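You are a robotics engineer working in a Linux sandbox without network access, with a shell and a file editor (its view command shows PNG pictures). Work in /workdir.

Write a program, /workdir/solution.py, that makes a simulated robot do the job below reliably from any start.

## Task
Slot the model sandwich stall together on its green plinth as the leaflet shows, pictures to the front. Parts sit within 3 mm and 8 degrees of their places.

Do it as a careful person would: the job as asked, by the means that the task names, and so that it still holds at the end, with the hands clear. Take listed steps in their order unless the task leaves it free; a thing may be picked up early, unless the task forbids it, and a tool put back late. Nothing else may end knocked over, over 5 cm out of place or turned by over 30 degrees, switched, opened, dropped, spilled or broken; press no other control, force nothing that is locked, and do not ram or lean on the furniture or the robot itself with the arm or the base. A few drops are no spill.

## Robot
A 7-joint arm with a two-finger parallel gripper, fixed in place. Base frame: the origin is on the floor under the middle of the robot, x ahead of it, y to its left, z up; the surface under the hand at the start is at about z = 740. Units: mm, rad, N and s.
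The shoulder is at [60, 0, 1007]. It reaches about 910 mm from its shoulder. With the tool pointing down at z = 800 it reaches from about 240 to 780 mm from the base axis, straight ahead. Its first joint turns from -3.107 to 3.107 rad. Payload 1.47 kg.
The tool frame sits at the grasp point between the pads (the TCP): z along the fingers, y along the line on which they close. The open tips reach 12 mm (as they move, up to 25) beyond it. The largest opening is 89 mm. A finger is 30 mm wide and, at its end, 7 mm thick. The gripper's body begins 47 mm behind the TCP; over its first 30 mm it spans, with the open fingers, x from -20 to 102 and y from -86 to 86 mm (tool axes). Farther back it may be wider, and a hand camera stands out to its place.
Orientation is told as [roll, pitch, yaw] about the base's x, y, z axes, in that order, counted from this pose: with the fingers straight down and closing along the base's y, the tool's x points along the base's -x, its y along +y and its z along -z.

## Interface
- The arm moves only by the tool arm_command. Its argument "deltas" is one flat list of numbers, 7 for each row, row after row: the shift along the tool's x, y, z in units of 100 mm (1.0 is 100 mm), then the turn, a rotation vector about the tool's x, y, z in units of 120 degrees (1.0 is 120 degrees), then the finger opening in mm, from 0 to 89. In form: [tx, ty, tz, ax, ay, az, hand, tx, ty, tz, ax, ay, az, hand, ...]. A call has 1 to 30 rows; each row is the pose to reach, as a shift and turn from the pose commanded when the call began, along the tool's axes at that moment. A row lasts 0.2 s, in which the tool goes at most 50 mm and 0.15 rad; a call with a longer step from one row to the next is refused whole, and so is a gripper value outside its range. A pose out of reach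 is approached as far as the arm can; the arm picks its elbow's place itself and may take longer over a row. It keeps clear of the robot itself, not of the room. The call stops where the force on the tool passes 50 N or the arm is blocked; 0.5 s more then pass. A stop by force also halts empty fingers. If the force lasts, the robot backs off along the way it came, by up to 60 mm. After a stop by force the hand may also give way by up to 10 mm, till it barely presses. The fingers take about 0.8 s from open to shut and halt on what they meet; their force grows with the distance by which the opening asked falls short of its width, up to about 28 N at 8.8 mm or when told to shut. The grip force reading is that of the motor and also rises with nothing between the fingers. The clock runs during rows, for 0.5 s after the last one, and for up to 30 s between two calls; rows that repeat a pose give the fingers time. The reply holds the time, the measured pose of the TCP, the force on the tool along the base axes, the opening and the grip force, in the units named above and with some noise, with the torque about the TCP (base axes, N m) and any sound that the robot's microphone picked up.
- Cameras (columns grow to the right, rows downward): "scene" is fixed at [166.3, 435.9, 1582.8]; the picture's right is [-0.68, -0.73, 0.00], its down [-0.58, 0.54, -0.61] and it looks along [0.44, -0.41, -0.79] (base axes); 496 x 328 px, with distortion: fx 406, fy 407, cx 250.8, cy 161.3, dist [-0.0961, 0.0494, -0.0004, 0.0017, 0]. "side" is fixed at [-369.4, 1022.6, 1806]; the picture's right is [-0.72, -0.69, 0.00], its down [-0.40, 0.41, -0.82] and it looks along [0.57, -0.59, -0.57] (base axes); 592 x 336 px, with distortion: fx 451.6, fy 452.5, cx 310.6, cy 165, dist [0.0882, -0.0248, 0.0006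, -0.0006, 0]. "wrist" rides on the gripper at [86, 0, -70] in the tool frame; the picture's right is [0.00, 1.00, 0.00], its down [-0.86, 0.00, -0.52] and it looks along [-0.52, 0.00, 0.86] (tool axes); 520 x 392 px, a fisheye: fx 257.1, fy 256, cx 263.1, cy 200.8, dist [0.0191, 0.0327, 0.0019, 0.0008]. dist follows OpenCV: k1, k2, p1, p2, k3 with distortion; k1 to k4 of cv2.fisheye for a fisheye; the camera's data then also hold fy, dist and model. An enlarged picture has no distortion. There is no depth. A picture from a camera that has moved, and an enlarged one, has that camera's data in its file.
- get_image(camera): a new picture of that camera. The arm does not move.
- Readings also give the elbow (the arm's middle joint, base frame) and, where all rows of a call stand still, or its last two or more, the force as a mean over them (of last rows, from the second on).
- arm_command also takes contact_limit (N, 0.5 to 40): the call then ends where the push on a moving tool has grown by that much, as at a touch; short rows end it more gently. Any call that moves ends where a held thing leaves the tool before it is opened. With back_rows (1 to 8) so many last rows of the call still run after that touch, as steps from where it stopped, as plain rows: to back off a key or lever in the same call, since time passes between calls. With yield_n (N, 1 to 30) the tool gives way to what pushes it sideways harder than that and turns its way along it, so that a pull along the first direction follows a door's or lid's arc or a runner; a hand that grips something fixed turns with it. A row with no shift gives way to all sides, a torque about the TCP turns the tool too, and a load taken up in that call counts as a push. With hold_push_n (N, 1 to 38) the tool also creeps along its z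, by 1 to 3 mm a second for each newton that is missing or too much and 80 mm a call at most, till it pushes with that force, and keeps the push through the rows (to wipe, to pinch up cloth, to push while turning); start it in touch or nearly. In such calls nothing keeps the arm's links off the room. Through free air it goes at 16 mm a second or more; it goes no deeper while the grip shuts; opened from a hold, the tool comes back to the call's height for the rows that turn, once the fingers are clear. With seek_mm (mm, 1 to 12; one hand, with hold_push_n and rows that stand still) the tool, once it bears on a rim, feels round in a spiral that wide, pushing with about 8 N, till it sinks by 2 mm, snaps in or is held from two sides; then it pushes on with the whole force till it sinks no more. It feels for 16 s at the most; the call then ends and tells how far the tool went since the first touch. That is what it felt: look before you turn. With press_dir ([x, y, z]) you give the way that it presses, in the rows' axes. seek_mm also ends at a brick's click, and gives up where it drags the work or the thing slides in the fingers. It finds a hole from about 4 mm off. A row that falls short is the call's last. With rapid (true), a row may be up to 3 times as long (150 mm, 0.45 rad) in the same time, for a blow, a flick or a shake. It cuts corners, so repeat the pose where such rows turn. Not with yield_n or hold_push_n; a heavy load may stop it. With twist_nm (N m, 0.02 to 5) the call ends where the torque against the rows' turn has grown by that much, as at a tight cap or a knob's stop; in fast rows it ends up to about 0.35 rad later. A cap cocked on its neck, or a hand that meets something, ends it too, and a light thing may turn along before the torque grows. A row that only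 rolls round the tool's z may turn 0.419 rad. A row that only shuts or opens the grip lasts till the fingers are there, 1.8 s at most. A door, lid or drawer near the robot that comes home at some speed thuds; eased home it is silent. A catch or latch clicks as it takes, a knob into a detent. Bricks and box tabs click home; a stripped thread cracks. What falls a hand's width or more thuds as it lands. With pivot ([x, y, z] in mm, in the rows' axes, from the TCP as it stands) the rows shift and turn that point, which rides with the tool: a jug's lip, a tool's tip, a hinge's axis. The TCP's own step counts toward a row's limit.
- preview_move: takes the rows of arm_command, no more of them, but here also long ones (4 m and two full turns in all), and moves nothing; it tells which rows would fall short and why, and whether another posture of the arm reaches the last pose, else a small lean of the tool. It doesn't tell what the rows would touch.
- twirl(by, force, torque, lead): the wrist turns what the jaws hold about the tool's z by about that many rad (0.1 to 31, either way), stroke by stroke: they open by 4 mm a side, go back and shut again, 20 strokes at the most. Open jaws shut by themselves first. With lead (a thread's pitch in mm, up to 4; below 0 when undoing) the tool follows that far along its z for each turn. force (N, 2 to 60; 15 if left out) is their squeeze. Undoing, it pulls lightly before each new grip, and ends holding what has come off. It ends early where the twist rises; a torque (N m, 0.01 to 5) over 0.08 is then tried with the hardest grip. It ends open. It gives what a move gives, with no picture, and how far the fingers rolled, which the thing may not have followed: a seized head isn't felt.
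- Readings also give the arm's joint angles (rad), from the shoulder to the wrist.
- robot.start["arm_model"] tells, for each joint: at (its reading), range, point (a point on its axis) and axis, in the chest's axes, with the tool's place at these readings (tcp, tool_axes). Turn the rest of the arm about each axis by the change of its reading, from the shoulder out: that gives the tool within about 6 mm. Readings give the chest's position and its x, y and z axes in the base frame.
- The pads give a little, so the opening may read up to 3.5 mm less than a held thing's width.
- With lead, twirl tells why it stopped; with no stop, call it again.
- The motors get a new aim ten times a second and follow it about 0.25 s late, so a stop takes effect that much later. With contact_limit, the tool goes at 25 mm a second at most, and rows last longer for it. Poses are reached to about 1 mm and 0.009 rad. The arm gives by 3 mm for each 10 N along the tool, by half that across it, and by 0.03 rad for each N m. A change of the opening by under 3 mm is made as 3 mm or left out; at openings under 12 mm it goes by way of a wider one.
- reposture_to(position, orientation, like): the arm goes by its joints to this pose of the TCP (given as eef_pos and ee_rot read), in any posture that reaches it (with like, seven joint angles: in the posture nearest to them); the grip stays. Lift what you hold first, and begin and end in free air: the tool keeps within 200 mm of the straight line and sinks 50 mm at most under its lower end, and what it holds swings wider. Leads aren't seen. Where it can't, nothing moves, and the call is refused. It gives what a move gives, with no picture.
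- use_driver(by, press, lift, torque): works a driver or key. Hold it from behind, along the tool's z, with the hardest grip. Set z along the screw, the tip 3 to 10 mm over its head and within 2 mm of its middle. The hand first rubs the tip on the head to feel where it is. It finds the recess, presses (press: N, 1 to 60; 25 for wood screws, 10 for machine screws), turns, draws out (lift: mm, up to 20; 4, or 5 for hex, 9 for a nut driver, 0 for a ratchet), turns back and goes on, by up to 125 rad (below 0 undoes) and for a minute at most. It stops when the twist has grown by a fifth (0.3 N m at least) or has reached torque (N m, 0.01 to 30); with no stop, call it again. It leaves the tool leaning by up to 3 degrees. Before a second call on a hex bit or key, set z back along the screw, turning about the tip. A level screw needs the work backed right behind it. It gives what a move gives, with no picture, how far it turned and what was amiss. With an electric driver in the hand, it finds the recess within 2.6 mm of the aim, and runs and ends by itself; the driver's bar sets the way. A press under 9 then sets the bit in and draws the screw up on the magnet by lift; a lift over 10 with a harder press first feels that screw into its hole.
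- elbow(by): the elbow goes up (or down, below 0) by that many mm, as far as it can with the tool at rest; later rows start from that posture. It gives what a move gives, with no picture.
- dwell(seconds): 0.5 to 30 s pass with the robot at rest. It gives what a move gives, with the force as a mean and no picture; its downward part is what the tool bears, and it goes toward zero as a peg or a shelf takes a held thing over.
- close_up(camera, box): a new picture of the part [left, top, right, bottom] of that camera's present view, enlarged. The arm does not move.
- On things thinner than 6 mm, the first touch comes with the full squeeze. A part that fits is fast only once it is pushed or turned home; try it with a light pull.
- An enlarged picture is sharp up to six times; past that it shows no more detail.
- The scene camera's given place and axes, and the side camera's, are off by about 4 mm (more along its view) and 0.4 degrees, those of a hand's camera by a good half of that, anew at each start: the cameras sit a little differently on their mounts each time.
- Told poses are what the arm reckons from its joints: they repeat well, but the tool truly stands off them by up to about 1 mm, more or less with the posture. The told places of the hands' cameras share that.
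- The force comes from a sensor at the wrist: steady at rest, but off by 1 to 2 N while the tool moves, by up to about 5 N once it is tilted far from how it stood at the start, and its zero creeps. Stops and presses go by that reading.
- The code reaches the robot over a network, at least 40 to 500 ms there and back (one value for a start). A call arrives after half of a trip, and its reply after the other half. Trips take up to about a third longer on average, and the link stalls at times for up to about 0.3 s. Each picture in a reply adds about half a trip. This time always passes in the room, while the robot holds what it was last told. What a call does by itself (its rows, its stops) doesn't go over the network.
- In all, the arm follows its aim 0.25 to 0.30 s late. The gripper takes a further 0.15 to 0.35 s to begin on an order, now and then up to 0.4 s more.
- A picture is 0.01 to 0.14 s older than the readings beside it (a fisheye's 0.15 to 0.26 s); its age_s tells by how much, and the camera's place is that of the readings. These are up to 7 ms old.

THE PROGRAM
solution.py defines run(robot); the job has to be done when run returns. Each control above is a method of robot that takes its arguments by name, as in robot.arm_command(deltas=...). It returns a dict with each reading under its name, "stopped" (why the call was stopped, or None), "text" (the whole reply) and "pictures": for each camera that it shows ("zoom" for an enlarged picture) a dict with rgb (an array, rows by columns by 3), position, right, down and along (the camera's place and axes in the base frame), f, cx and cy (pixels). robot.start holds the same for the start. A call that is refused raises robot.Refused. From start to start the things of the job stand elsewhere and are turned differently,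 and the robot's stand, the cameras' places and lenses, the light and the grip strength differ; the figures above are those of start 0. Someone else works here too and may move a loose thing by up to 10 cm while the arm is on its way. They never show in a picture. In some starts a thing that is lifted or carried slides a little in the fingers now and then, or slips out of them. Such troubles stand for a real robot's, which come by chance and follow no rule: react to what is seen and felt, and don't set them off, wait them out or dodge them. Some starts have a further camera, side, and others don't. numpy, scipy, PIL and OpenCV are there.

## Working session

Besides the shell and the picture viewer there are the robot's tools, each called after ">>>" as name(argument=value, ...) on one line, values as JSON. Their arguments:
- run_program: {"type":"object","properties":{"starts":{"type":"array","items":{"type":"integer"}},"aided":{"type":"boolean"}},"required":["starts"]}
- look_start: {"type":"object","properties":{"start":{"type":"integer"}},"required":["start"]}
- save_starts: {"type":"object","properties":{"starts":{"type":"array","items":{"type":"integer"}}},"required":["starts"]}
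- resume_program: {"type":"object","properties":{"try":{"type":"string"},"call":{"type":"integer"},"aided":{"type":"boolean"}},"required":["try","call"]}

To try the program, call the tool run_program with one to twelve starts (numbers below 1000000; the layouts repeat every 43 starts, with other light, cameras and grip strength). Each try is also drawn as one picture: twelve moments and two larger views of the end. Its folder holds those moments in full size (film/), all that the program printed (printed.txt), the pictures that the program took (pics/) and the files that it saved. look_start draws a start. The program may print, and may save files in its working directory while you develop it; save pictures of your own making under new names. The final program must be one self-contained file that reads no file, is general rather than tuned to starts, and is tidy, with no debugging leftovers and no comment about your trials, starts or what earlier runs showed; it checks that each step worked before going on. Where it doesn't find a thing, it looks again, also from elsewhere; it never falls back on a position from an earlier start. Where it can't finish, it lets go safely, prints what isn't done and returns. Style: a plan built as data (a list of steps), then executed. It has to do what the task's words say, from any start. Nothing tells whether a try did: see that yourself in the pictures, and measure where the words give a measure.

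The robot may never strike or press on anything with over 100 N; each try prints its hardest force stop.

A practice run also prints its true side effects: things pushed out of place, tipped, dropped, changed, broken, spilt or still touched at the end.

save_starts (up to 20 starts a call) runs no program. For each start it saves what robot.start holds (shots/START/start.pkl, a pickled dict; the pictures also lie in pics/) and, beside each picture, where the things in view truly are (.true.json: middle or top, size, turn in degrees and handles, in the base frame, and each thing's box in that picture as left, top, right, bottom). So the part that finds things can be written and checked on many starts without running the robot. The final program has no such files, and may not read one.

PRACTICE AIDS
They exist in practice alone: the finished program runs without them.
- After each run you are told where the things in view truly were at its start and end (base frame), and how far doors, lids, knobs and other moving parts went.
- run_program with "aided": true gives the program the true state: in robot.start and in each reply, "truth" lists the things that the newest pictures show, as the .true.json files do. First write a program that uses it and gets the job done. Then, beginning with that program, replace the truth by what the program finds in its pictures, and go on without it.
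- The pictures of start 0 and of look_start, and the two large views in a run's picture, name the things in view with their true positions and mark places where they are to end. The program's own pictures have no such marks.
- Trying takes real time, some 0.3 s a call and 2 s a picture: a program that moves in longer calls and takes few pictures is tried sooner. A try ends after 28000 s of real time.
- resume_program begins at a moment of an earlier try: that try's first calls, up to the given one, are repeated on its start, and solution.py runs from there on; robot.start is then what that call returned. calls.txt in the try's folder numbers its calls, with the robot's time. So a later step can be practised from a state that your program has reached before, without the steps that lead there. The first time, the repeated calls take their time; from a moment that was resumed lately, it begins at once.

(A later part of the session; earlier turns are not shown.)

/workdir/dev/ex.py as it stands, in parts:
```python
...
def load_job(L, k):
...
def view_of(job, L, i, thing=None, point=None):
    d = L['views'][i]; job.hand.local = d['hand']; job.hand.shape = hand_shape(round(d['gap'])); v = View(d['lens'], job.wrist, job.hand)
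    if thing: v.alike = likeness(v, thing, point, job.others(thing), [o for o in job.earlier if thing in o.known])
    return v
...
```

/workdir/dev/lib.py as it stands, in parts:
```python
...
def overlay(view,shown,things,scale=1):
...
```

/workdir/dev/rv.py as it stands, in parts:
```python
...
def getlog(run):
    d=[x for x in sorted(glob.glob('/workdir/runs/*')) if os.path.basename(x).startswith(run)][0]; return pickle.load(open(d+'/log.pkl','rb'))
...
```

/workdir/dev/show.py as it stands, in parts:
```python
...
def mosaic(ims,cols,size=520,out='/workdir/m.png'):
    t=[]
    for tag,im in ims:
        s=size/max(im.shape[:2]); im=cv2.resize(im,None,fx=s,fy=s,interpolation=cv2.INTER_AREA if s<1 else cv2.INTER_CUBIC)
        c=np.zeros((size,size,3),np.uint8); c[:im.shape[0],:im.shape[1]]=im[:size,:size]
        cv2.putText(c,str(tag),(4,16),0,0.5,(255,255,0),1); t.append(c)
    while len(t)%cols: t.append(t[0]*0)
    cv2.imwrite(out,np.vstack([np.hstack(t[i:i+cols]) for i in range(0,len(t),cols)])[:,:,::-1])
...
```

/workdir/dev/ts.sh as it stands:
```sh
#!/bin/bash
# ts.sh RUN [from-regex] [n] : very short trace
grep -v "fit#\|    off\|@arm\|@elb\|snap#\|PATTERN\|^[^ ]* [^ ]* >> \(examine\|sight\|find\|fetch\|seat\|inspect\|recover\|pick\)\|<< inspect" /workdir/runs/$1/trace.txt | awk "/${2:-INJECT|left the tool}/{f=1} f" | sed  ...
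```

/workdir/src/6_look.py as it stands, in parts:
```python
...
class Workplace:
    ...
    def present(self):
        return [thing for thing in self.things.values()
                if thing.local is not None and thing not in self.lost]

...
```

>>> run_program(starts=[215,216,220,221,224,227,230,232,233,234,235,237])

```text
start 215: the program ran to its end; ended at 831 s after 379 calls; force stops 0; side effects: none; picture: runs/049_start215/film.png
truly, at the start (base frame, mm): stall back wall middle [685.0, 315.0, 788.0], turned -90.0 degrees; stall side wall middle [600.0, 355.0, 791.0], turned -90.0 degrees; stall side wall middle [685.0, -125.0, 791.0], turned -90.0 degrees; dotted stall panel middle [600.0, -85.0, 770.0], turned -90.0 degrees; model chalkboard middle [515.0, -30.0, 771.0], turned -90.0 degrees; dark tree half middle [685.0, -50.0, 787.0], turned -90.0 degrees; stall counter middle [680.0, 40.0, 769.0], turned -90.0 degrees; striped stall roof middle [679.0, 167.0, 774.0], turned -90.0 degrees; stall sign middle [515.0, 315.0, 767.0], turned -90.0 degrees; pale tree half middle [600.0, 275.0, 780.0], turned -90.0 degrees; model table middle [515.0, -80.0, 764.0], turned -90.0 degrees; model parasol middle [376.0, -252.0, 772.0], turned 0.0 degrees; stall plinth middle [550.0, 115.0, 764.0], turned -90.0 degrees; stall parts board middle [595.0, 115.0, 756.0], turned -90.0 degrees
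truly, at the end (base frame, mm): stall back wall middle [595.0, 154.0, 804.0], turned -90.0 degrees; stall side wall middle [572.0, 201.0, 807.0], turned 180.0 degrees; stall side wall middle [572.0, 108.0, 807.0], turned 0.0 degrees; dotted stall panel middle [548.0, 154.0, 786.0], turned -90.0 degrees; model chalkboard middle [508.0, 192.0, 787.0], turned -89.0 degrees; dark tree half middle [578.0, 49.0, 803.0], turned -90.0 degrees; stall counter middle [548.0, 154.0, 807.0], turned -90.0 degrees; striped stall roof middle [568.0, 155.0, 848.0], turned -90.0 degrees; stall sign middle [568.0, 155.0, 870.0], turned -90.0 degrees; pale tree half middle [578.0, 48.0, 808.0], turned 1.0 degrees; model table middle [519.0, 56.0, 780.0], turned 0.0 degrees; model parasol middle [520.0, 56.0, 818.0], turned 22.0 degrees; stall plinth middle [550.0, 114.0, 764.0], turned -90.0 degrees; stall parts board middle [595.0, 115.0, 756.0], turned -90.0 degrees; stall leaflet middle [849.0, 7.0, 873.0], turned -89.0 degrees
The stall is complete.
calls 379 time 830.9 pics 106 cpu 141

start 216: the program ran to its end; ended at 540 s after 242 calls; force stops 0; side effects: none; picture: runs/049_start216/film.png
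truly, at the start (base frame, mm): stall back wall middle [685.0, 315.0, 788.0], turned -90.0 degrees; stall side wall middle [600.0, 355.0, 791.0], turned -90.0 degrees; stall side wall middle [685.0, -125.0, 791.0], turned -90.0 degrees; dotted stall panel middle [600.0, -85.0, 770.0], turned -90.0 degrees; model chalkboard middle [515.0, -30.0, 771.0], turned -90.0 degrees; dark tree half middle [685.0, -50.0, 787.0], turned -90.0 degrees; stall counter middle [680.0, 40.0, 769.0], turned -90.0 degrees; striped stall roof middle [679.0, 167.0, 774.0], turned -90.0 degrees; stall sign middle [515.0, 315.0, 767.0], turned -90.0 degrees; pale tree half middle [600.0, 275.0, 780.0], turned -90.0 degrees; model table middle [515.0, -80.0, 764.0], turned -90.0 degrees; model parasol middle [533.0, -162.0, 765.0], turned -16.0 degrees
truly, at the end (base frame, mm): stall back wall middle [594.0, 154.0, 804.0], turned -90.0 degrees; stall side wall middle [571.0, 201.0, 807.0], turned 179.0 degrees; stall side wall middle [571.0, 108.0, 807.0], turned 0.0 degrees; dotted stall panel middle [548.0, 154.0, 786.0], turned -90.0 degrees; model chalkboard middle [508.0, 192.0, 787.0], turned -91.0 degrees; dark tree half middle [578.0, 49.0, 803.0], turned -90.0 degrees; stall counter middle [548.0, 154.0, 807.0], turned -90.0 degrees; striped stall roof middle [566.0, 154.0, 848.0], turned -90.0 degrees; stall sign middle [567.0, 154.0, 870.0], turned -91.0 degrees; pale tree half middle [578.0, 49.0, 808.0], turned 0.0 degrees; model table middle [518.0, 56.0, 780.0], turned 0.0 degrees; model parasol middle [518.0, 56.0, 818.0], turned -50.0 degrees; stall plinth middle [550.0, 115.0, 764.0], turned -90.0 degrees; stall parts board middle [595.0, 115.0, 756.0], turned -90.0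 degrees; stall leaflet middle [856.0, 128.0, 873.0], turned -93.0 degrees
The stall is complete.
calls 242 time 540.4 pics 77 cpu 99

start 220: the program ran to its end; ended at 909 s after 328 calls; force stops 0; side effects: none; picture: runs/049_start220/film.png
truly, at the start (base frame, mm): stall back wall middle [735.0, 315.0, 788.0], turned -90.0 degrees; stall side wall middle [650.0, 355.0, 791.0], turned -90.0 degrees; stall side wall middle [735.0, -125.0, 791.0], turned -90.0 degrees; dotted stall panel middle [650.0, -85.0, 770.0], turned -90.0 degrees; model chalkboard middle [565.0, -30.0, 771.0], turned -90.0 degrees; dark tree half middle [735.0, -50.0, 787.0], turned -90.0 degrees; stall counter middle [730.0, 40.0, 769.0], turned -90.0 degrees; striped stall roof middle [729.0, 167.0, 774.0], turned -90.0 degrees; stall sign middle [565.0, 315.0, 767.0], turned -90.0 degrees; pale tree half middle [650.0, 275.0, 780.0], turned -90.0 degrees; model table middle [565.0, -80.0, 764.0], turned -90.0 degrees; model parasol middle [363.0, -148.0, 772.0], turned 111.0 degrees; stall plinth middle [600.0, 115.0, 764.0], turned -90.0 degrees
truly, at the end (base frame, mm): stall back wall middle [646.0, 155.0, 804.0], turned -90.0 degrees; stall side wall middle [623.0, 202.0, 807.0], turned -180.0 degrees; stall side wall middle [622.0, 109.0, 807.0], turned 0.0 degrees; dotted stall panel middle [599.0, 155.0, 786.0], turned -90.0 degrees; model chalkboard middle [559.0, 193.0, 787.0], turned -90.0 degrees; dark tree half middle [628.0, 49.0, 803.0], turned -90.0 degrees; stall counter middle [599.0, 155.0, 807.0], turned -90.0 degrees; striped stall roof middle [619.0, 155.0, 848.0], turned -90.0 degrees; stall sign middle [619.0, 155.0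, 870.0], turned -90.0 degrees; pale tree half middle [628.0, 49.0, 808.0], turned 0.0 degrees; model table middle [570.0, 57.0, 780.0], turned -1.0 degrees; model parasol middle [571.0, 57.0, 818.0], turned -121.0 degrees; stall plinth middle [601.0, 115.0, 764.0], turned -90.0 degrees; stall parts board middle [645.0, 115.0, 756.0], turned -90.0 degrees; stall leaflet middle [899.0, 114.0, 873.0], turned -88.0 degrees
The stall is complete.
calls 328 time 908.5 pics 100 cpu 134

start 221: the program ran to its end; ended at 703 s after 272 calls; force stops 0; side effects: none; picture: runs/049_start221/film.png
truly, at the start (base frame, mm): stall back wall middle [735.0, 315.0, 788.0], turned -90.0 degrees; stall side wall middle [650.0, 355.0, 791.0], turned -90.0 degrees; stall side wall middle [735.0, -125.0, 791.0], turned -90.0 degrees; dotted stall panel middle [650.0, -85.0, 770.0], turned -90.0 degrees; model chalkboard middle [565.0, -30.0, 771.0], turned -90.0 degrees; dark tree half middle [735.0, -50.0, 787.0], turned -90.0 degrees; stall counter middle [730.0, 40.0, 769.0], turned -90.0 degrees; striped stall roof middle [729.0, 167.0, 774.0], turned -90.0 degrees; stall sign middle [565.0, 315.0, 767.0], turned -90.0 degrees; pale tree half middle [650.0, 275.0, 780.0], turned -90.0 degrees; model table middle [565.0, -80.0, 764.0], turned -90.0 degrees; model parasol middle [416.0, -155.0, 772.0], turned -158.0 degrees; stall plinth middle [600.0, 115.0, 764.0], turned -90.0 degrees; stall parts board middle [645.0, 115.0, 756.0], turned -90.0 degrees
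truly, at the end (base frame, mm): stall back wall middle [644.0, 154.0, 804.0], turned -90.0 degrees; stall side wall middle [621.0, 201.0, 807.0], turned 180.0 degrees; stall side wall middle [621.0, 108.0, 807.0], turned 0.0 degrees; dotted stall panel middle [597.0, 154.0, 786.0], turned -90.0 degrees; model chalkboard middle [557.0, 192.0, 787.0], turned -90.0 degrees; dark tree half middle [628.0, 48.0, 803.0], turned -90.0 degrees; stall counter middle [597.0, 154.0, 807.0], turned -90.0 degrees; striped stall roof middle [616.0, 154.0, 848.0], turned -90.0 degrees; stall sign middle [617.0, 154.0, 870.0], turned -90.0 degrees; pale tree half middle [628.0, 48.0, 808.0], turned 0.0 degrees; model table middle [569.0, 56.0, 780.0], turned 15.0 degrees; model parasol middle [568.0, 56.0, 818.0], turned 3.0 degrees; stall plinth middle [599.0, 114.0, 764.0], turned -90.0 degrees; stall parts board middle [645.0, 115.0, 756.0], turned -90.0 degrees; stall leaflet middle [893.0, 137.0, 873.0], turned -91.0 degrees
The stall is complete.
calls 272 time 702.6 pics 84 cpu 114

start 224: the program ran to its end; ended at 790 s after 312 calls; force stops 0; side effects: none; picture: runs/049_start224/film.png
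truly, at the start (base frame, mm): stall back wall middle [735.0, 265.0, 788.0], turned -90.0 degrees; stall side wall middle [650.0, 305.0, 791.0], turned -90.0 degrees; stall side wall middle [735.0, -175.0, 791.0], turned -90.0 degrees; dotted stall panel middle [650.0, -135.0, 770.0], turned -90.0 degrees; model chalkboard middle [565.0, -80.0, 771.0], turned -90.0 degrees; dark tree half middle [735.0, -100.0, 787.0], turned -90.0 degrees; stall counter middle [730.0, -10.0, 769.0], turned -90.0 degrees; striped stall roof middle [729.0, 117.0, 774.0], turned -90.0 degrees; stall sign middle [565.0, 265.0, 767.0], turned -90.0 degrees; pale tree half middle [650.0, 225.0, 780.0], turned -90.0 degrees; model table middle [664.0, -299.0, 758.0], turned -14.0 degrees; model parasol middle [518.0, -213.0, 765.0], turned -32.0 degrees; blue napkin middle [644.0, -407.0, 764.0], its own corners [[699.0, -351.0, 779.0], [635.0, -361.0, 753.0], [592.0, -510.0, 773.0], [722.0, -435.0, 754.0]], 25% lying open
truly, at the end (base frame, mm): stall back wall middle [646.0, 105.0, 804.0], turned -90.0 degrees; stall side wall middle [622.0, 152.0, 807.0], turned -179.0 degrees; stall side wall middle [622.0, 59.0, 807.0], turned 0.0 degrees; dotted stall panel middle [599.0, 105.0, 786.0], turned -90.0 degrees; model chalkboard middle [558.0, 143.0, 787.0], turned -90.0 degrees; dark tree half middle [629.0, -1.0, 803.0], turned -90.0 degrees; stall counter middle [599.0, 105.0, 807.0], turned -90.0 degrees; striped stall roof middle [618.0, 106.0, 848.0], turned -90.0 degrees; stall sign middle [619.0, 106.0, 870.0], turned -89.0 degrees; pale tree half middle [629.0, 0.0, 808.0], turned 1.0 degrees; model table middle [570.0, 7.0, 780.0], turned -112.0 degrees; model parasol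 middle [570.0, 8.0, 817.0], turned -14.0 degrees; stall plinth middle [601.0, 65.0, 764.0], turned -90.0 degrees; stall parts board middle [646.0, 65.0, 756.0], turned -90.0 degrees; stall leaflet middle [906.0, 8.0, 873.0], turned -86.0 degrees
The stall is complete.
calls 312 time 790.1 pics 99 cpu 197

start 227: the program ran to its end; ended at 735 s after 303 calls; force stops 0; side effects: none; picture: runs/049_start227/film.png
truly, at the start (base frame, mm): stall back wall middle [735.0, 315.0, 788.0], turned -90.0 degrees; stall side wall middle [650.0, 355.0, 791.0], turned -90.0 degrees; stall side wall middle [735.0, -125.0, 791.0], turned -90.0 degrees; dotted stall panel middle [650.0, -85.0, 770.0], turned -90.0 degrees; model chalkboard middle [565.0, -30.0, 771.0], turned -90.0 degrees; dark tree half middle [735.0, -50.0, 787.0], turned -90.0 degrees; stall counter middle [730.0, 40.0, 769.0], turned -90.0 degrees; striped stall roof middle [729.0, 167.0, 774.0], turned -90.0 degrees; stall sign middle [565.0, 315.0, 767.0], turned -90.0 degrees; pale tree half middle [650.0, 275.0, 780.0], turned -90.0 degrees; model table middle [595.0, -237.0, 758.0], turned 166.0 degrees; model parasol middle [685.0, -234.0, 772.0], turned 161.0 degrees; stall plinth middle [600.0, 115.0, 764.0], turned -90.0 degrees; stall parts board middle [645.0, 115.0, 756.0], turned -90.0 degrees
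truly, at the end (base frame, mm): stall back wall middle [645.0, 155.0, 804.0], turned -90.0 degrees; stall side wall middle [621.0, 202.0, 807.0], turned -180.0 degrees; stall side wall middle [621.0, 108.0, 807.0], turned 0.0 degrees; dotted stall panel middle [598.0, 155.0, 786.0], turned -90.0 degrees; model chalkboard middle [558.0, 193.0, 787.0], turned -90.0 degrees; dark tree half middle [628.0, 49.0, 803.0], turned -90.0 degrees; stall counter middle [598.0, 155.0, 807.0], turned -90.0 degrees; striped stall roof middle [617.0, 155.0, 848.0], turned -90.0 degrees; stall sign middle [618.0, 155.0, 870.0], turned -90.0 degrees; pale tree half middle [628.0, 49.0, 808.0], turned -1.0 degrees; model table middle [569.0, 57.0, 780.0], turned -21.0 degrees; model parasol middle [569.0, 56.0, 818.0], turned 22.0 degrees; stall plinth middle [600.0, 115.0, 764.0], turned -90.0 degrees; stall parts board middle [645.0, 115.0, 756.0], turned -90.0 degrees; stall leaflet middle [890.0, 94.0, 873.0], turned -90.0 degrees
The stall is complete.
calls 303 time 734.7 pics 92 cpu 140

start 230: the program ran to its end; ended at 1634 s after 400 calls; force stops 0; side effects: none; picture: runs/049_start230/film.png
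truly, at the start (base frame, mm): stall back wall middle [685.0, 315.0, 788.0], turned -90.0 degrees; stall side wall middle [600.0, 355.0, 791.0], turned -90.0 degrees; stall side wall middle [685.0, -125.0, 791.0], turned -90.0 degrees; dotted stall panel middle [600.0, -85.0, 770.0], turned -90.0 degrees; model chalkboard middle [515.0, -30.0, 771.0], turned -90.0 degrees; dark tree half middle [685.0, -50.0, 787.0], turned -90.0 degrees; stall counter middle [680.0, 40.0, 769.0], turned -90.0 degrees; striped stall roof middle [679.0, 167.0, 774.0], turned -90.0 degrees; stall sign middle [515.0, 315.0, 767.0], turned -90.0 degrees; pale tree half middle [600.0, 275.0, 780.0], turned -90.0 degrees; model table middle [515.0, -80.0, 764.0], turned -90.0 degrees; model parasol middle [484.0, -228.0, 772.0], turned -96.0 degrees; stall plinth middle [550.0, 115.0, 764.0], turned -90.0 degrees; stall parts board middle [595.0, 115.0, 756.0], turned -90.0 degrees; stall leaflet middle [869.0, 133.0, 873.0], turned -90.0 degrees; blue napkin middle [594.0, -357.0, 764.0], its own corners [[649.0, -301.0, 779.0], [585.0, -311.0, 753.0], [542.0, -460.0, 773.0], [672.0, -385.0, 754.0]], 25% lying open
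truly, at the end (base frame, mm): stall back wall middle [605.0, 158.0, 804.0], turned -88.0 degrees; stall side wall middle [580.0, 204.0, 807.0], turned -178.0 degrees; stall side wall middle [583.0, 111.0, 807.0], turned 2.0 degrees; dotted stall panel middle [617.0, -80.0, 792.0], turned -180.0 degrees; model chalkboard middle [531.0, -29.0, 771.0], turned -88.0 degrees; dark tree half middle [703.0, -44.0, 787.0], turned -88.0 degrees; stall counter middle [693.0, 46.0, 769.0], turned -88.0 degrees; striped stall roof middle [689.0, 173.0, 774.0], turned -88.0 degrees; stall sign middle [520.0, 315.0, 767.0], turned -88.0 degrees; pale tree half middle [606.0, 278.0, 780.0], turned -88.0 degrees; model table middle [532.0, -79.0, 764.0], turned -88.0 degrees; model parasol middle [484.0, -228.0, 772.0], turned -96.0 degrees; stall plinth middle [561.0, 117.0, 764.0], turned -88.0 degrees; stall parts board middle [606.0, 118.0, 756.0], turned -88.0 degrees; stall leaflet middle [869.0, 133.0, 873.0], turned -90.0 degrees
Trouble: the dotted panel has slipped out.
Trouble: the arm stopped on its way (stopped in row 7: the held thing left the tool; the commanded pose is now the measured one).
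Trouble: the dotted panel was not found.
Not fitted: dotted panel, counter, roof, sign, dark tree, pale tree, table, parasol, chalkboard.
calls 400 time 1634.3 pics 151 cpu 728

start 232: the program ran to its end; ended at 624 s after 263 calls; force stops 0; side effects: none; picture: runs/049_start232/film.png
truly, at the start (base frame, mm): stall back wall middle [735.0, 315.0, 788.0], turned -90.0 degrees; stall side wall middle [650.0, 355.0, 791.0], turned -90.0 degrees; stall side wall middle [735.0, -125.0, 791.0], turned -90.0 degrees; dotted stall panel middle [650.0, -85.0, 770.0], turned -90.0 degrees; model chalkboard middle [565.0, -30.0, 771.0], turned -90.0 degrees; dark tree half middle [735.0, -50.0, 787.0], turned -90.0 degrees; stall counter middle [730.0, 40.0, 769.0], turned -90.0 degrees; striped stall roof middle [729.0, 167.0, 774.0], turned -90.0 degrees; stall sign middle [565.0, 315.0, 767.0], turned -90.0 degrees; pale tree half middle [650.0, 275.0, 780.0], turned -90.0 degrees; model table middle [565.0, -80.0, 764.0], turned -90.0 degrees; model parasol middle [399.0, -139.0, 772.0], turned -40.0 degrees; stall plinth middle [600.0, 115.0, 764.0], turned -90.0 degrees; stall parts board middle [645.0, 115.0, 756.0], turned -90.0 degrees
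truly, at the end (base frame, mm): stall back wall middle [645.0, 155.0, 804.0], turned -90.0 degrees; stall side wall middle [622.0, 201.0, 807.0], turned -180.0 degrees; stall side wall middle [622.0, 108.0, 807.0], turned 0.0 degrees; dotted stall panel middle [598.0, 154.0, 786.0], turned -90.0 degrees; model chalkboard middle [558.0, 192.0, 787.0], turned -90.0 degrees; dark tree half middle [629.0, 49.0, 803.0], turned -90.0 degrees; stall counter middle [599.0, 154.0, 807.0], turned -90.0 degrees; striped stall roof middle [618.0, 155.0, 848.0], turned -90.0 degrees; stall sign middle [619.0, 154.0, 870.0], turned -90.0 degrees; pale tree half middle [629.0, 49.0, 808.0], turned 0.0 degrees; model table middle [570.0, 56.0, 780.0], turned -1.0 degrees; model parasol middle [570.0, 57.0, 818.0], turned -32.0 degrees; stall plinth middle [600.0, 115.0, 764.0], turned -90.0 degrees; stall parts board middle [645.0, 115.0, 756.0], turned -90.0 degrees; stall leaflet middle [913.0, 107.0, 873.0], turned -91.0 degrees
The stall is complete.
calls 263 time 623.4 pics 84 cpu 113

start 233: the program ran to its end; ended at 826 s after 321 calls; force stops 0; side effects: none; picture: runs/049_start233/film.png
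truly, at the start (base frame, mm): stall back wall middle [685.0, 365.0, 788.0], turned -90.0 degrees; stall side wall middle [600.0, 405.0, 791.0], turned -90.0 degrees; stall side wall middle [685.0, -75.0, 791.0], turned -90.0 degrees; dotted stall panel middle [600.0, -35.0, 770.0], turned -90.0 degrees; model chalkboard middle [515.0, 20.0, 771.0], turned -90.0 degrees; dark tree half middle [685.0, 0.0, 787.0], turned -90.0 degrees; stall counter middle [680.0, 90.0, 769.0], turned -90.0 degrees; striped stall roof middle [679.0, 217.0, 774.0], turned -90.0 degrees; stall sign middle [515.0, 365.0, 767.0], turned -90.0 degrees; pale tree half middle [600.0, 325.0, 780.0], turned -90.0 degrees; model table middle [515.0, -30.0, 764.0], turned -90.0 degrees; model parasol middle [496.0, -111.0, 765.0], turned -170.0 degrees; stall plinth middle [550.0, 165.0, 764.0], turned -90.0 degrees; stall parts board middle [595.0, 165.0, 756.0], turned -90.0 degrees
truly, at the end (base frame, mm): stall back wall middle [598.0, 205.0, 804.0], turned -90.0 degrees; stall side wall middle [572.0, 251.0, 807.0], turned 180.0 degrees; stall side wall middle [572.0, 158.0, 807.0], turned 0.0 degrees; dotted stall panel middle [548.0, 205.0, 786.0], turned -90.0 degrees; model chalkboard middle [508.0, 243.0, 787.0], turned -90.0 degrees; dark tree half middle [578.0, 99.0, 803.0], turned -90.0 degrees; stall counter middle [548.0, 205.0, 807.0], turned -90.0 degrees; striped stall roof middle [567.0, 204.0, 848.0], turned -90.0 degrees; stall sign middle [568.0, 204.0, 870.0], turned -90.0 degrees; pale tree half middle [579.0, 98.0, 808.0], turned 0.0 degrees; model table middle [519.0, 107.0, 780.0], turned 1.0 degrees; model parasol middle [519.0, 106.0, 817.0], turned 130.0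 degrees; stall plinth middle [550.0, 165.0, 764.0], turned -90.0 degrees; stall parts board middle [595.0, 165.0, 756.0], turned -90.0 degrees; stall leaflet middle [852.0, 161.0, 873.0], turned -91.0 degrees
Trouble: the back wall has slipped out.
The stall is complete.
calls 321 time 826.0 pics 97 cpu 124

start 234: the program ran to its end; ended at 898 s after 385 calls; force stops 0; side effects: none; picture: runs/049_start234/film.png
truly, at the start (base frame, mm): stall back wall middle [735.0, 265.0, 788.0], turned -90.0 degrees; stall side wall middle [650.0, 305.0, 791.0], turned -90.0 degrees; stall side wall middle [735.0, -175.0, 791.0], turned -90.0 degrees; dotted stall panel middle [650.0, -135.0, 770.0], turned -90.0 degrees; model chalkboard middle [565.0, -80.0, 771.0], turned -90.0 degrees; dark tree half middle [735.0, -100.0, 787.0], turned -90.0 degrees; stall counter middle [730.0, -10.0, 769.0], turned -90.0 degrees; striped stall roof middle [729.0, 117.0, 774.0], turned -90.0 degrees; stall sign middle [565.0, 265.0, 767.0], turned -90.0 degrees; pale tree half middle [650.0, 225.0, 780.0], turned -90.0 degrees; model table middle [432.0, -177.0, 758.0], turned -95.0 degrees; model parasol middle [580.0, -212.0, 765.0], turned -153.0 degrees
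truly, at the end (base frame, mm): stall back wall middle [646.0, 98.0, 804.0], turned -90.0 degrees; stall side wall middle [623.0, 145.0, 807.0], turned 180.0 degrees; stall side wall middle [623.0, 52.0, 807.0], turned 0.0 degrees; dotted stall panel middle [599.0, 98.0, 786.0], turned -90.0 degrees; model chalkboard middle [559.0, 137.0, 787.0], turned -90.0 degrees; dark tree half middle [629.0, -8.0, 803.0], turned -91.0 degrees; stall counter middle [600.0, 98.0, 807.0], turned -90.0 degrees; striped stall roof middle [619.0, 99.0, 848.0], turned -90.0 degrees; stall sign middle [620.0, 99.0, 870.0], turned -90.0 degrees; pale tree half middle [629.0, -7.0, 808.0], turned -1.0 degrees; model table middle [570.0, 0.0, 780.0], turned -22.0 degrees; model parasol middle [570.0, 1.0, 818.0], turned 163.0 degrees; stall plinth middle [601.0, 59.0, 764.0], turned -90.0 degrees; stall parts board middle [645.0, 65.0, 756.0], turned -90.0 degrees; stall leaflet middle [906.0, 85.0, 873.0], turned -93.0 degrees
Trouble: the table is not where it was.
The stall is complete.
calls 385 time 897.6 pics 112 cpu 189

start 235: the program ran to its end; ended at 606 s after 252 calls; force stops 0; side effects: none; picture: runs/049_start235/film.png
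truly, at the start (base frame, mm): stall back wall middle [735.0, 315.0, 788.0], turned -90.0 degrees; stall side wall middle [650.0, 355.0, 791.0], turned -90.0 degrees; stall side wall middle [735.0, -125.0, 791.0], turned -90.0 degrees; dotted stall panel middle [650.0, -85.0, 770.0], turned -90.0 degrees; model chalkboard middle [565.0, -30.0, 771.0], turned -90.0 degrees; dark tree half middle [735.0, -50.0, 787.0], turned -90.0 degrees; stall counter middle [730.0, 40.0, 769.0], turned -90.0 degrees; striped stall roof middle [729.0, 167.0, 774.0], turned -90.0 degrees; stall sign middle [565.0, 315.0, 767.0], turned -90.0 degrees; pale tree half middle [650.0, 275.0, 780.0], turned -90.0 degrees; model table middle [565.0, -80.0, 764.0], turned -90.0 degrees; model parasol middle [577.0, -163.0, 765.0], turned -114.0 degrees; stall plinth middle [600.0, 115.0, 764.0], turned -90.0 degrees; stall parts board middle [645.0, 115.0, 756.0], turned -90.0 degrees
truly, at the end (base frame, mm): stall back wall middle [645.0, 155.0, 804.0], turned -90.0 degrees; stall side wall middle [622.0, 201.0, 807.0], turned -180.0 degrees; stall side wall middle [622.0, 108.0, 807.0], turned 0.0 degrees; dotted stall panel middle [598.0, 155.0, 786.0], turned -90.0 degrees; model chalkboard middle [558.0, 193.0, 787.0], turned -90.0 degrees; dark tree half middle [628.0, 49.0, 803.0], turned -90.0 degrees; stall counter middle [598.0, 155.0, 807.0], turned -90.0 degrees; striped stall roof middle [618.0, 155.0, 848.0], turned -90.0 degrees; stall sign middle [619.0, 155.0, 870.0], turned -90.0 degrees; pale tree half middle [628.0, 49.0, 808.0], turned 0.0 degrees; model table middle [569.0, 57.0, 780.0], turned 39.0 degrees; model parasol middle [569.0, 58.0, 817.0], turned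 130.0 degrees; stall plinth middle [600.0, 115.0, 764.0], turned -90.0 degrees; stall parts board middle [645.0, 115.0, 756.0], turned -90.0 degrees; stall leaflet middle [913.0, 189.0, 873.0], turned -87.0 degrees
The stall is complete.
calls 252 time 605.4 pics 80 cpu 107

start 237: the program ran to its end; ended at 656 s after 274 calls; force stops 0; side effects: none; picture: runs/049_start237/film.png
truly, at the start (base frame, mm): stall back wall middle [735.0, 315.0, 788.0], turned -90.0 degrees; stall side wall middle [650.0, 355.0, 791.0], turned -90.0 degrees; stall side wall middle [735.0, -125.0, 791.0], turned -90.0 degrees; dotted stall panel middle [650.0, -85.0, 770.0], turned -90.0 degrees; model chalkboard middle [565.0, -30.0, 771.0], turned -90.0 degrees; dark tree half middle [735.0, -50.0, 787.0], turned -90.0 degrees; stall counter middle [730.0, 40.0, 769.0], turned -90.0 degrees; striped stall roof middle [729.0, 167.0, 774.0], turned -90.0 degrees; stall sign middle [565.0, 315.0, 767.0], turned -90.0 degrees; pale tree half middle [650.0, 275.0, 780.0], turned -90.0 degrees; model table middle [447.0, -20.0, 758.0], turned 85.0 degrees; model parasol middle [565.0, -138.0, 783.0], turned -90.0 degrees; stall plinth middle [600.0, 115.0, 764.0], turned -90.0 degrees; stall parts board middle [645.0, 115.0, 756.0], turned -90.0 degrees
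truly, at the end (base frame, mm): stall back wall middle [644.0, 154.0, 804.0], turned -90.0 degrees; stall side wall middle [621.0, 201.0, 807.0], turned 180.0 degrees; stall side wall middle [621.0, 108.0, 807.0], turned 0.0 degrees; dotted stall panel middle [597.0, 154.0, 786.0], turned -90.0 degrees; model chalkboard middle [557.0, 192.0, 787.0], turned -90.0 degrees; dark tree half middle [627.0, 49.0, 803.0], turned -90.0 degrees; stall counter middle [597.0, 154.0, 807.0], turned -90.0 degrees; striped stall roof middle [617.0, 154.0, 848.0], turned -90.0 degrees; stall sign middle [618.0, 155.0, 870.0], turned -91.0 degrees; pale tree half middle [628.0, 49.0, 808.0], turned 0.0 degrees; model table middle [568.0, 57.0, 780.0], turned 68.0 degrees; model parasol middle [570.0, 57.0, 817.0], turned -171.0 degrees; stall plinth middle [599.0, 114.0, 764.0], turned -90.0 degrees; stall parts board middle [645.0, 115.0, 756.0], turned -90.0 degrees; stall leaflet middle [906.0, 81.0, 873.0], turned -86.0 degrees
The stall is complete.
calls 274 time 655.6 pics 84 cpu 135
```

```bash
cd /workdir; grep "<< inspect\|straighten\|PRINT\|<< seat\|let go" runs/049_start233/trace.txt | cut -c1-190 | sed 's/  */ /g; s/array//g' | grep -v "let go" | head -40; echo; W=150 dev/ts.sh 049_start230 'slipped' 50
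```

```text
[37 94] PRINT Trouble: the back wall has slipped out.
[63 168] << seat (True, ('plinth',), (-40, 45, 0), ([0., 0., 0.])) cpu 1.8
[80 217] << seat (True, ('plinth',), (-86.5, 21.5, 0), ([0., 0., 0.])) cpu 7.7
[105 280] << seat (True, ('plinth',), (6.5, 21.5, 0), ([0., 0., 0.])) cpu 7.0
[122 328] << seat (True, ('plinth',), (-40, -2, 0), ([0., 0., 0.])) cpu 6.5
[142 378] << seat (True, ('dotted panel',), (-40, -2, 32), ([0., 0., 0.])) cpu 3.3
[154 403] << seat (False, ('left wall', 'right wall'), (-40, 17.5, 74), ([0., 0., 0.])) cpu 2.1
[157 409] << seat (False, ('left wall', 'right wall'), (-40, 17.5, 74), ([0., 0., 0.])) cpu 1.7
[160 416] << seat (False, ('left wall', 'right wall'), (-40, 17.5, 74), ([0., 0., 0.])) cpu 1.6
[163 422] << seat (False, ('left wall', 'right wall'), (-40, 17.5, 74), ([0., 0., 0.])) cpu 1.6
[209 522] << seat (True, ('left wall', 'right wall'), (-40, 17.5, 74), ([0., 0., 0.])) cpu 4.5
[225 558] << seat (True, ('roof',), (-40, 17.5, 87.5), ([0., 0., 0.])) cpu 1.8
[245 606] << seat (True, ('plinth',), (66, 28, 0), ([0., 0., 0.])) cpu 1.9
[263 659] << seat (True, ('dark tree',), (66, 28, 0), ([0., 0., 0.])) cpu 3.1
[279 703] << seat (True, ('plinth',), (58, -31, 0), ([0., 0., 0.])) cpu 2.3
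[296 750] << seat (True, ('table',), (58, -31, 7), ([0., 0., 0.])) cpu 2.4
[314 803] << seat (True, ('plinth',), (-78, -42, 0), ([0., 0., 0.])) cpu 2.8
[320 815] << inspect back wall [ 0.4 0.4 -0. ] 2.1; left wall [0. 0.6 0.2] 0.2; right wall [0.4 0.3 0.1] 0.1; dotted panel [0. 0.2 0.3] 0.1; counter [-0. 0. 0.3] 0.1; roof [ 0.9 -0.2 
[321 826] PRINT The stall is complete.
[321 826] PRINT calls 321 time 826.0 pics 97 cpu 124

[86 202] PRINT Trouble: the dotted panel has slipped out.
[92 213] << examine (([600.89, -85.45, 756.03]), 0.9, ([600.61, -85.3 , 770.64])) cpu 5.6
[93 213] << find (([600.61, -85.3 , 770.64]), 0, [(([ 582., -345.]), 65), (([ 575., -417.]), 34)]) cpu 5.9
[99 232] << fetch (([-0., 0., 49., 0., -0., 0.]), 3, F) cpu 1.2
[100 238] PRINT Trouble: the arm stopped on its way (stopped in row 7: the held thing left the tool; the commanded pose is now the measured one).
[106 250] << examine (([600.84, -85.29, 756.03]), (0.98), ([561.08, -64.97, 757.94])) cpu 5.8
[107 250] << find (([561.08, -64.97, 757.94]), 90, [(([ 582., -345.]), 65), (([ 575., -417.]), 34)]) cpu 6.0
[119 309] << fetch (([ -36., 33., 16., 25., -113., -113.]), 32, T) cpu 32.8
[119 309] >> put_down dotted panel
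[124 338] let go: off [ 6.59 -7.98 0. -0.05 0.36 -0.13]
[133 362] << examine (([361.68, -85.27, 740.03]), (0.95), ([362.73, -83.92, 741.65])) cpu 5.0
[134 362] << find (([362.73, -83.92, 741.65]), 90, [(([ 582., -345.]), 65), (([ 575., -417.]), 34)]) cpu 5.3
[142 392] << fetch (([ 43., 32., 16., 36., 105., 105.]), 32, T) cpu 8.6
[148 410] let go: off [-1.24 -0.58 -0.44 -0.23 -0.03 0.1 ]
[150 415] << seat (True, ('board',), (200, 5, 0), ([ 0., -78., 0.])) cpu 3.0
[156 434] << examine (([600.81, -74.16, 756.03]), (0.47), ([617.46, -81.11, 802.43])) cpu 17.1
[165 476] << examine (([ 720.81, -106.16, 757.53]), (0.33), ([728.5 , -77.25, 757.73])) cpu 12.5
[172 504] << examine (([ 588.81, -334.16, 741.53]), (0.38), ([ 561.2 , -348.82, 785.21])) cpu 14.8
[179 536] << examine (([ 628.81, -330.16, 741.53]), (0.34), ([ 636.59, -354.65, 767.13])) cpu 17.7
[187 581] << examine (([608.81, 57.84, 773.53]), (0.48), ([623.61, 95.63, 783.7 ])) cpu 19.2
[194 615] << examine (([ 452.81, -118.16, 741.53]), (0.29), ([ 479.1 , -103.46, 778.34])) cpu 16.2
[201 647] << examine (([452.81, 33.84, 741.53]), (0.41), ([486.21, 59.21, 783.08])) cpu 15.3
[210 689] << examine (([ 592. , -334. , 741.53]), (0.41), ([ 544.19, -370.39, 767.96])) cpu 16.4
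[217 721] << examine (([ 584. , -398. , 741.53]), (0.4), ([ 547.79, -384.82, 773.38])) cpu 15.2
[226 761] << examine (([ 624. , -370. , 741.53]), (0.43), ([ 567.86, -348.93, 780.4 ])) cpu 16.0
[234 802] << examine (([ 592. , -112. , 757.53]), (0.41), ([617.34, -81.06, 792.94])) cpu 16.4
[241 834] << examine (([596. , -80. , 757.53]), (0.42), ([617.45, -80.86, 792.98])) cpu 11.5
[248 862] << examine (([608. , 64. , 773.53]), (0.51), ([623.62, 87.2 , 780.49])) cpu 12.2
[258 898] << examine (([ 638. , -326. , 741.53]), (0.34), ([ 652.35, -370.3 , 790.8 ])) cpu 13.1
[265 929] << examine (([ 602. , -346. , 741.53]), (0.43), ([ 558.86, -382.58, 779.58])) cpu 15.5
[274 975] << examine (([ 622. , -378. , 741.53]), (0.42), ([ 571.6 , -349.72, 777.5 ])) cpu 17.5
[282 1017] << examine (([478. , 60. , 757.53]), (0.5), ([488.47, 79.02, 781.63])) cpu 17.0
[289 1050] << examine (([478. , 120. , 757.53]), (0.43), ([500.61, 103. , 792.31])) cpu 17.8
[296 1083] << examine (([494. , 164. , 773.53]), (0.37), ([501.14, 156.57, 790.58])) cpu 16.3
[307 1134] << examine (([ 580. , -376. , 741.53]), (0.39), ([ 575.99, -351.83, 794.63])) cpu 21.1
[315 1179] << examine (([ 624. , -352. , 741.53]), (0.4), ([ 550.2 , -374.16, 775.51])) cpu 20.4
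[324 1229] << examine (([ 648. , -384. , 741.53]), (0.34), ([ 617.35, -385.7 , 745.06])) cpu 20.2
[335 1297] << examine (([ 606. , -324. , 741.53]), (0.41), ([ 543.08, -369.24, 768.73])) cpu 12.7
[343 1329] << examine (([ 562. , -368. , 741.53]), (0.41), ([ 572.13, -359.23, 795.54])) cpu 16.8
[351 1377] << examine (([ 594. , -372. , 741.53]), (0.37), ([ 575.09, -353.6 , 801.43])) cpu 19.9
[360 1430] << examine (([604. , 70. , 773.53]), (0.59), ([623.02, 101.51, 781.57])) cpu 20.9
[367 1468] << examine (([620. , 122. , 757.53]), (0.53), ([623.51, 104.43, 783.19])) cpu 21.8
[374 1504] << examine (([600. , 158. , 773.53]), (0.47), ([620.37, 157.75, 784.23])) cpu 20.3
[382 1547] << examine (([494. , 178. , 773.53]), (0.43), ([501.13, 145. , 792.07])) cpu 17.1
[389 1580] << examine (([506. , 210. , 773.53]), (0.36), ([501.54, 179.59, 792.6 ])) cpu 16.2
[396 1612] << examine (([170. , 198. , 741.53]), (0.34), ([175.04, 191.76, 760.71])) cpu 16.4
[396 1612] PRINT Trouble: the dotted panel was not found.
[400 1634] PRINT Not fitted: dotted panel, counter, roof, sign, dark tree, pale tree, table, parasol, chalkboard.
[400 1634] PRINT calls 400 time 1634.3 pics 151 cpu 728
```

```bash
cd /workdir; awk '/^\[14[2-9] /,/^\[153 /' runs/049_start230/trace.txt | grep -v "fit#.*scene:" | cut -c1-160 | sed 's/  */ /g' | grep -v "fit#.*panel" | head -40; echo; grep -n "^\[86 \|^\[85 \|^\[84 " runs/049_start230/trace.txt | grep "@arm" | cut -c1-170| sed 's/  */ /g'
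```

```text
[142 392] @arm 8 cont=12 [ 339.7 -119.9 792.1] [ -0.3 -37.7 60. ] F [-0.1 0.2 -0.3] g 32.0 15.9 j3 -0.641 
[142 392] << fetch (array([ 43., 32., 16., 36., 105., 105.]), 32, np.True_) cpu 8.6
[142 392] snap#13 deliver
[142 392] >> seat dotted panel
[143 402] @arm 30 [553.3 -95.8 913.9] [ 7.7 48.1 177.5] F [ 0. 0.3 -0.2] g 32.0 15.5 j3 0.052 
[144 404] @arm 7 [564.8 -67.1 863.2] [ 18.7 50.8 -164.8] F [-0.1 0.4 0.1] g 32.0 16.2 j3 0.059 
[144 404] >> sight dotted panel
[145 404] fit#115 v[46] q=0.00 board:[0. 0. 0. 0. 0. 0.]
[145 404] fit#116 v[46] q=0.00 board:[0. 0. 0. 0. 0. 0.]
[145 404] fit#117 v[46] q=0.00 board:[0. 0. 0. 0. 0. 0.]
[146 404] fit#119 v[47] q=0.82 board:[ 0.22 -0.18 0. 0. 0. -0.07]
[147 407] @arm 5 cont=4 [573. -66.8 858.9] [ 19.6 50.5 -165. ] F [-0.3 0.4 -0.2] g 32.0 16.1 j3 0.056 
[147 407] off [-0.4 0.23 20.74 -0.03 -0. -0.32]
[148 410] @arm 11 cont=2.5 [573.7 -66.3 836.8] [ 19.6 50.6 -164.9] F [0.1 0.2 0.4] g 32.0 16.0 j3 0.054 stopped in row 10: the force on the tool changed by a
[148 410] off! [ 0.2 -0.66 -1.31 -0.14 -0.03 -0.2 ]
[148 410] let go: off [-1.24 -0.58 -0.44 -0.23 -0.03 0.1 ]
[149 412] @arm 4 [573.7 -66.3 836.8] [ 19.6 50.6 -164.9] F [ 0.2 0.3 -0.2] g 44.1 0.0 j3 0.054 
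[150 415] @arm 8 cont=6 [542.2 -61.3 860.2] [ 19.6 50.6 -164.9] F [ 0. 0.3 -0.1] g 44.1 0.0 j3 0.058 
[150 415] << seat (True, ('board',), (200, 5, 0), array([ 0., -78., 0.])) cpu 3.0
[150 415] >> find dotted panel
[150 415] >> examine dotted panel
[151 420] @arm 21 [599.5 -63.2 919. ] [ -0.1 -11.8 -89.9] F [-0.3 0.3 -0.2] g 44.1 0.0 j3 0.161 
[153 425] @arm 16 [611. -74. 918.2] [ 0.3 -12.2 -179.9] F [-0.3 0.1 0.1] g 44.1 0.1 j3 -0.033 

181:[84 198] @arm 3 cont=5 [600.3 -85.3 805.6] [ -0.4 -0.2 -89.9] F [ 0. 0.3 -0.1] g 12.9 0.0 j3 -0.278 
182:[85 200] @arm 4 [600.3 -85.3 805.6] [ -0.3 -0.2 -89.9] F [ 0.2 0.4 -0.1] g 2.7 25.1 j3 -0.278 
183:[86 202] @arm 8 cont=12 [600.6 -85.3 829.1] [ -0.3 -0.2 -89.9] F [ 0.1 0.3 -0.2] g 0.0 23.3 j3 -0.284 stopped in row 8: the held thing left the tool; the commande 
```

```bash
cd /workdir; awk '/^\[153 /,/^\[155 /' runs/049_start233/trace.txt | grep "wall" | cut -c1-120 | sed 's/  */ /g' | head -9;  awk '/^\[164 /,/^\[209 /' runs/049_start233/trace.txt | grep "off!\|sight" | cut -c1-80 | sed 's/  */ /g' | tr '\n' ';'; echo; awk '/^\[320 /,/^\[321 /' runs/049_start233/trace.txt | grep "back wall" | cut -c1-120 | sed 's/  */ /g'; awk '/^\[80 /,/^\[106 /' runs/049_start233/trace.txt | grep "off!\|sight\|let go\|<< fetch" | cut -c1-80 | sed 's/  */ /g' | tr '\n' ';'
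```

```text
[154 403] fit#109 v[45] q=0.91 left wall:[ 0.15 -0.04 -0. 0.3 -0. -0.1 ]
[154 403] fit#110 v[45] q=0.46 left wall:[-0.04 -0.36 -0.01 0.37 0.02 -0.2 ]
[154 403] fit#111 v[45] q=0.91 left wall:[-0.05 0.24 0.01 -0.13 -0.02 -0.04]
[154 403] fit#112 v[45] q=0.47 left wall:[ 0.1 -0.16 -0.01 -0. 0.04 -0.09]
[154 403] fit#113 v[45] q=0.56 right wall:[-0.58 -0.84 0.04 0.62 -0.11 -0.05]
[154 403] fit#114 v[45] q=0.20 right wall:[-0.06 0.51 -0.03 -0.39 -0.01 0.01]
[154 403] fit#115 v[45] q=0.57 right wall:[-0.58 -0.77 0.04 0.58 -0.11 -0.04]
[154 403] fit#116 v[45] q=0.91 right wall:[ 0.07 -0.3 0.03 0.27 0.03 0.04]
[154 403] << seat (False, ('left wall', 'right wall'), (-40, 17.5, 74), array([0., 0., 0.])) cpu 2.1
[182 474] >> sight roof;[190 490] off! [ 0.71 0.18 6.15 -0.08 0.13 0. ];[190 490] >> sight roof;[195 497] off! [-0.18 -0.57 5.89 -0.08 0.17 0.11];[198 502] off! [-0.79 0.29 6.22 -0.14 0.17 0.11];[201 507] off! [ 1.84 0.14 5.59 -0.08 0.28 0.11];[204 512] off! [-0.6 0.37 5.57 -0.03 0.57 0.22];[207 517] off! [-2.53 1. -0.21 0.32 0.17 0.22];
[320 815] fit#309 v[95, 96] q=0.87 back wall:[ 0.17 0.45 -0.01 -1.88 0.03 0.32]
[320 815] fit#310 v[95, 96] q=0.85 back wall:[ 0.2 -1.29 0. 0.67 0.04 0.36]
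[320 815] fit#311 v[95, 96] q=0.84 back wall:[ 0.22 -0.07 -0.01 -1.01 0. -0.07]
[320 815] fit#312 v[95, 96] q=0.43 back wall:[-0.13 0.12 0. -0.24 0.02 0.04]
[320 815] << inspect back wall [ 0.4 0.4 -0. ] 2.1; left wall [0. 0.6 0.2] 0.2; right wall [0.4 0.3 0.1] 0.1; dotted p
[88 238] << fetch (array([-0., 0., 80., 0., -0., 0.]), 3, np.False_) cpu 2.3;[90 253] >> sight right wall;[98 266] off! [ 0.26 0.11 7.72 -0.01 -0.04 -0.21];[98 266] >> sight right wall;[103 274] off! [-0.03 0.22 -0.47 -0.02 -0.24 -0.14];[103 274] let go: off [-0.07 0.22 -0.47 -0.02 -0.24 -0.14];[113 300] << fetch (array([-0., 0., 45., 0., -0., 0.]), 3, np.False_) cpu 2.4;[115 314] >> sight dotted panel;[120 323] off! [ 0.22 0.41 0.06 -0.29 -0.01 0.16];[120 323] let go: off [ 0.22 0.47 0.06 -0.29 -0.01 0.16];[130 347] << fetch (array([-0., 0., 22., 0., -0., 0.]), 24, np.False_) cpu 2.;[132 358] >> sight counter;[140 373] off! [-0.08 -0.22 0.09 0.07 0.07 0.19];[140 373] let go: off [-0.08 -0.22 0.09 0.07 0.07 0.19];[151 398] << fetch (array([-0., 0., 31., 0., -0., 0.]), 13, np.False_) cpu 2.;[152 403] >> sight roof;[155 409] >> sight roof;[158 416] >> sight roof;[161 422] >> sight roof;[168 435] let go: off [ 0. 0. 0.02 0.13 0.03 -0.19];[181 471] << fetch (array([-0., 0., 30., 0., -0., 0.]), 13, np.False_) cpu 0.;[182 474] >> sight roof;[190 490] off! [ 0.71 0.18 6.15 -0.08 0.13 0. ];[190 490] >> sight roof;[195 497] off! [-0.18 -0.57 5.89 -0.08 0.17 0.11];[198 502] off! [-0.79 0.29 6.22 -0.14 0.17 0.11];[201 507] off! [ 1.84 0.14 5.59 -0.08 0.28 0.11];[204 512] off! [-0.6 0.37 5.57 -0.03 0.57 0.22];[207 517] off! [-2.53 1. -0.21 0.32 0.17 0.22];[207 517] let go: off [-2.62 0.95 -0.05 0.32 0.17 0.22];[218 541] << fetch (array([-0., 0., 37., 0., -0., 0.]), 3, np.False_) cpu 1.2;[219 546] >> sight sign;[223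 553] off! [ 0.12 0.14 -0.06 -0.09 -0.1 0.02];[223 553] let go: off [ 0.1 0.15 -0.06 -0.09 -0.1 0.02];[234 583] << fetch (array([ 0., -0., 61., 0., -0., 180.]), 3, np.False_) c;[235 587] >> sight dark tree;[243 601] off! [ 0.38 0.09 -0.05 0.09 -0.09 -0.15];[243 601] let go: off [ 0.36 0.08 -0.05 0.09 -0.09 -0.15];[253 626] << fetch (array([ 21., -0., 67., 0., -0., 180.]), 3, np.False_) c;[256 641] >> sight pale tree;[261 654] off! [ 0.61 -0.58 -0.2 0.45 0.01 -0. ];[261 654] let go: off [ 0.6 -0.3 -0.2 0.45 0.01 -0. ];[271 679] << fetch (array([ 0., -0., 37., 0., -0., 180.]), 34, np.False_) ;[273 689] >> sight table;[277 697] off! [ 0.31 -0.29 -0.08 -0.3 0.03 0.27];[277 697] let go: off [ 0.31 -0.23 -0.08 -0.3 0.03 0.27];[288 727] << fetch (array([ 8., -0., 66., 62., 0., 169.]), 46, np.False_) ;[290 737] >> sight parasol;[294 745] off! [-0.5 0.35 0.57 -0.32 0.01 -0.01];[294 745] let go: off [-0.5 0.35 0.57 -0.32 0.01 -0.01];[306 781] << fetch (array([-4., 0., 56., 0., -0., 0.]), 3, np.False_) cpu 3.1;[307 789] >> sight chalkboard;[312 798] off! [ 0.24 0.55 0.58 -0. 0.01 0.14];[312 798] let go: off [ 0.24 0.55 0.58 -0. 0.01 0.14];
```

```bash
cd /workdir/dev; grep "^\[15[2-6] .*fit#[0-9]" ../runs/049_start230/trace.txt | head -2 | cut -c1-100; python3 - <<'E'
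import sys; sys.path.insert(0,'/workdir/dev')
from ex import *
L=getlog('049_start230'); ims=[]
job=load_job(L,13); 
for i in (39,42,44,46,48,49):
    d=L['views'][i]
    if d['camera']!='wrist': continue
    job.held=None
    v=view_of(job,L,i); show=[t for t in job.present() if t.name!='dotted panel']
    im=overlay(v,show,show+[job.hand]); ims.append((f'v{i} c{d["call"]}',np.ascontiguousarray(im[::-1,::-1])))
mosaic(ims,3,480)
E
```

```text
[154 425]   fit#124 v[48, 49] q=0.21 dotted panel:[ 2.06 -5.34  3.31  2.12 -0.7  -9.21]
[154 425]   fit#125 v[48, 49] q=0.00 dotted panel:[ 1.71 -3.8  -1.3   1.21  1.88  1.08]
```

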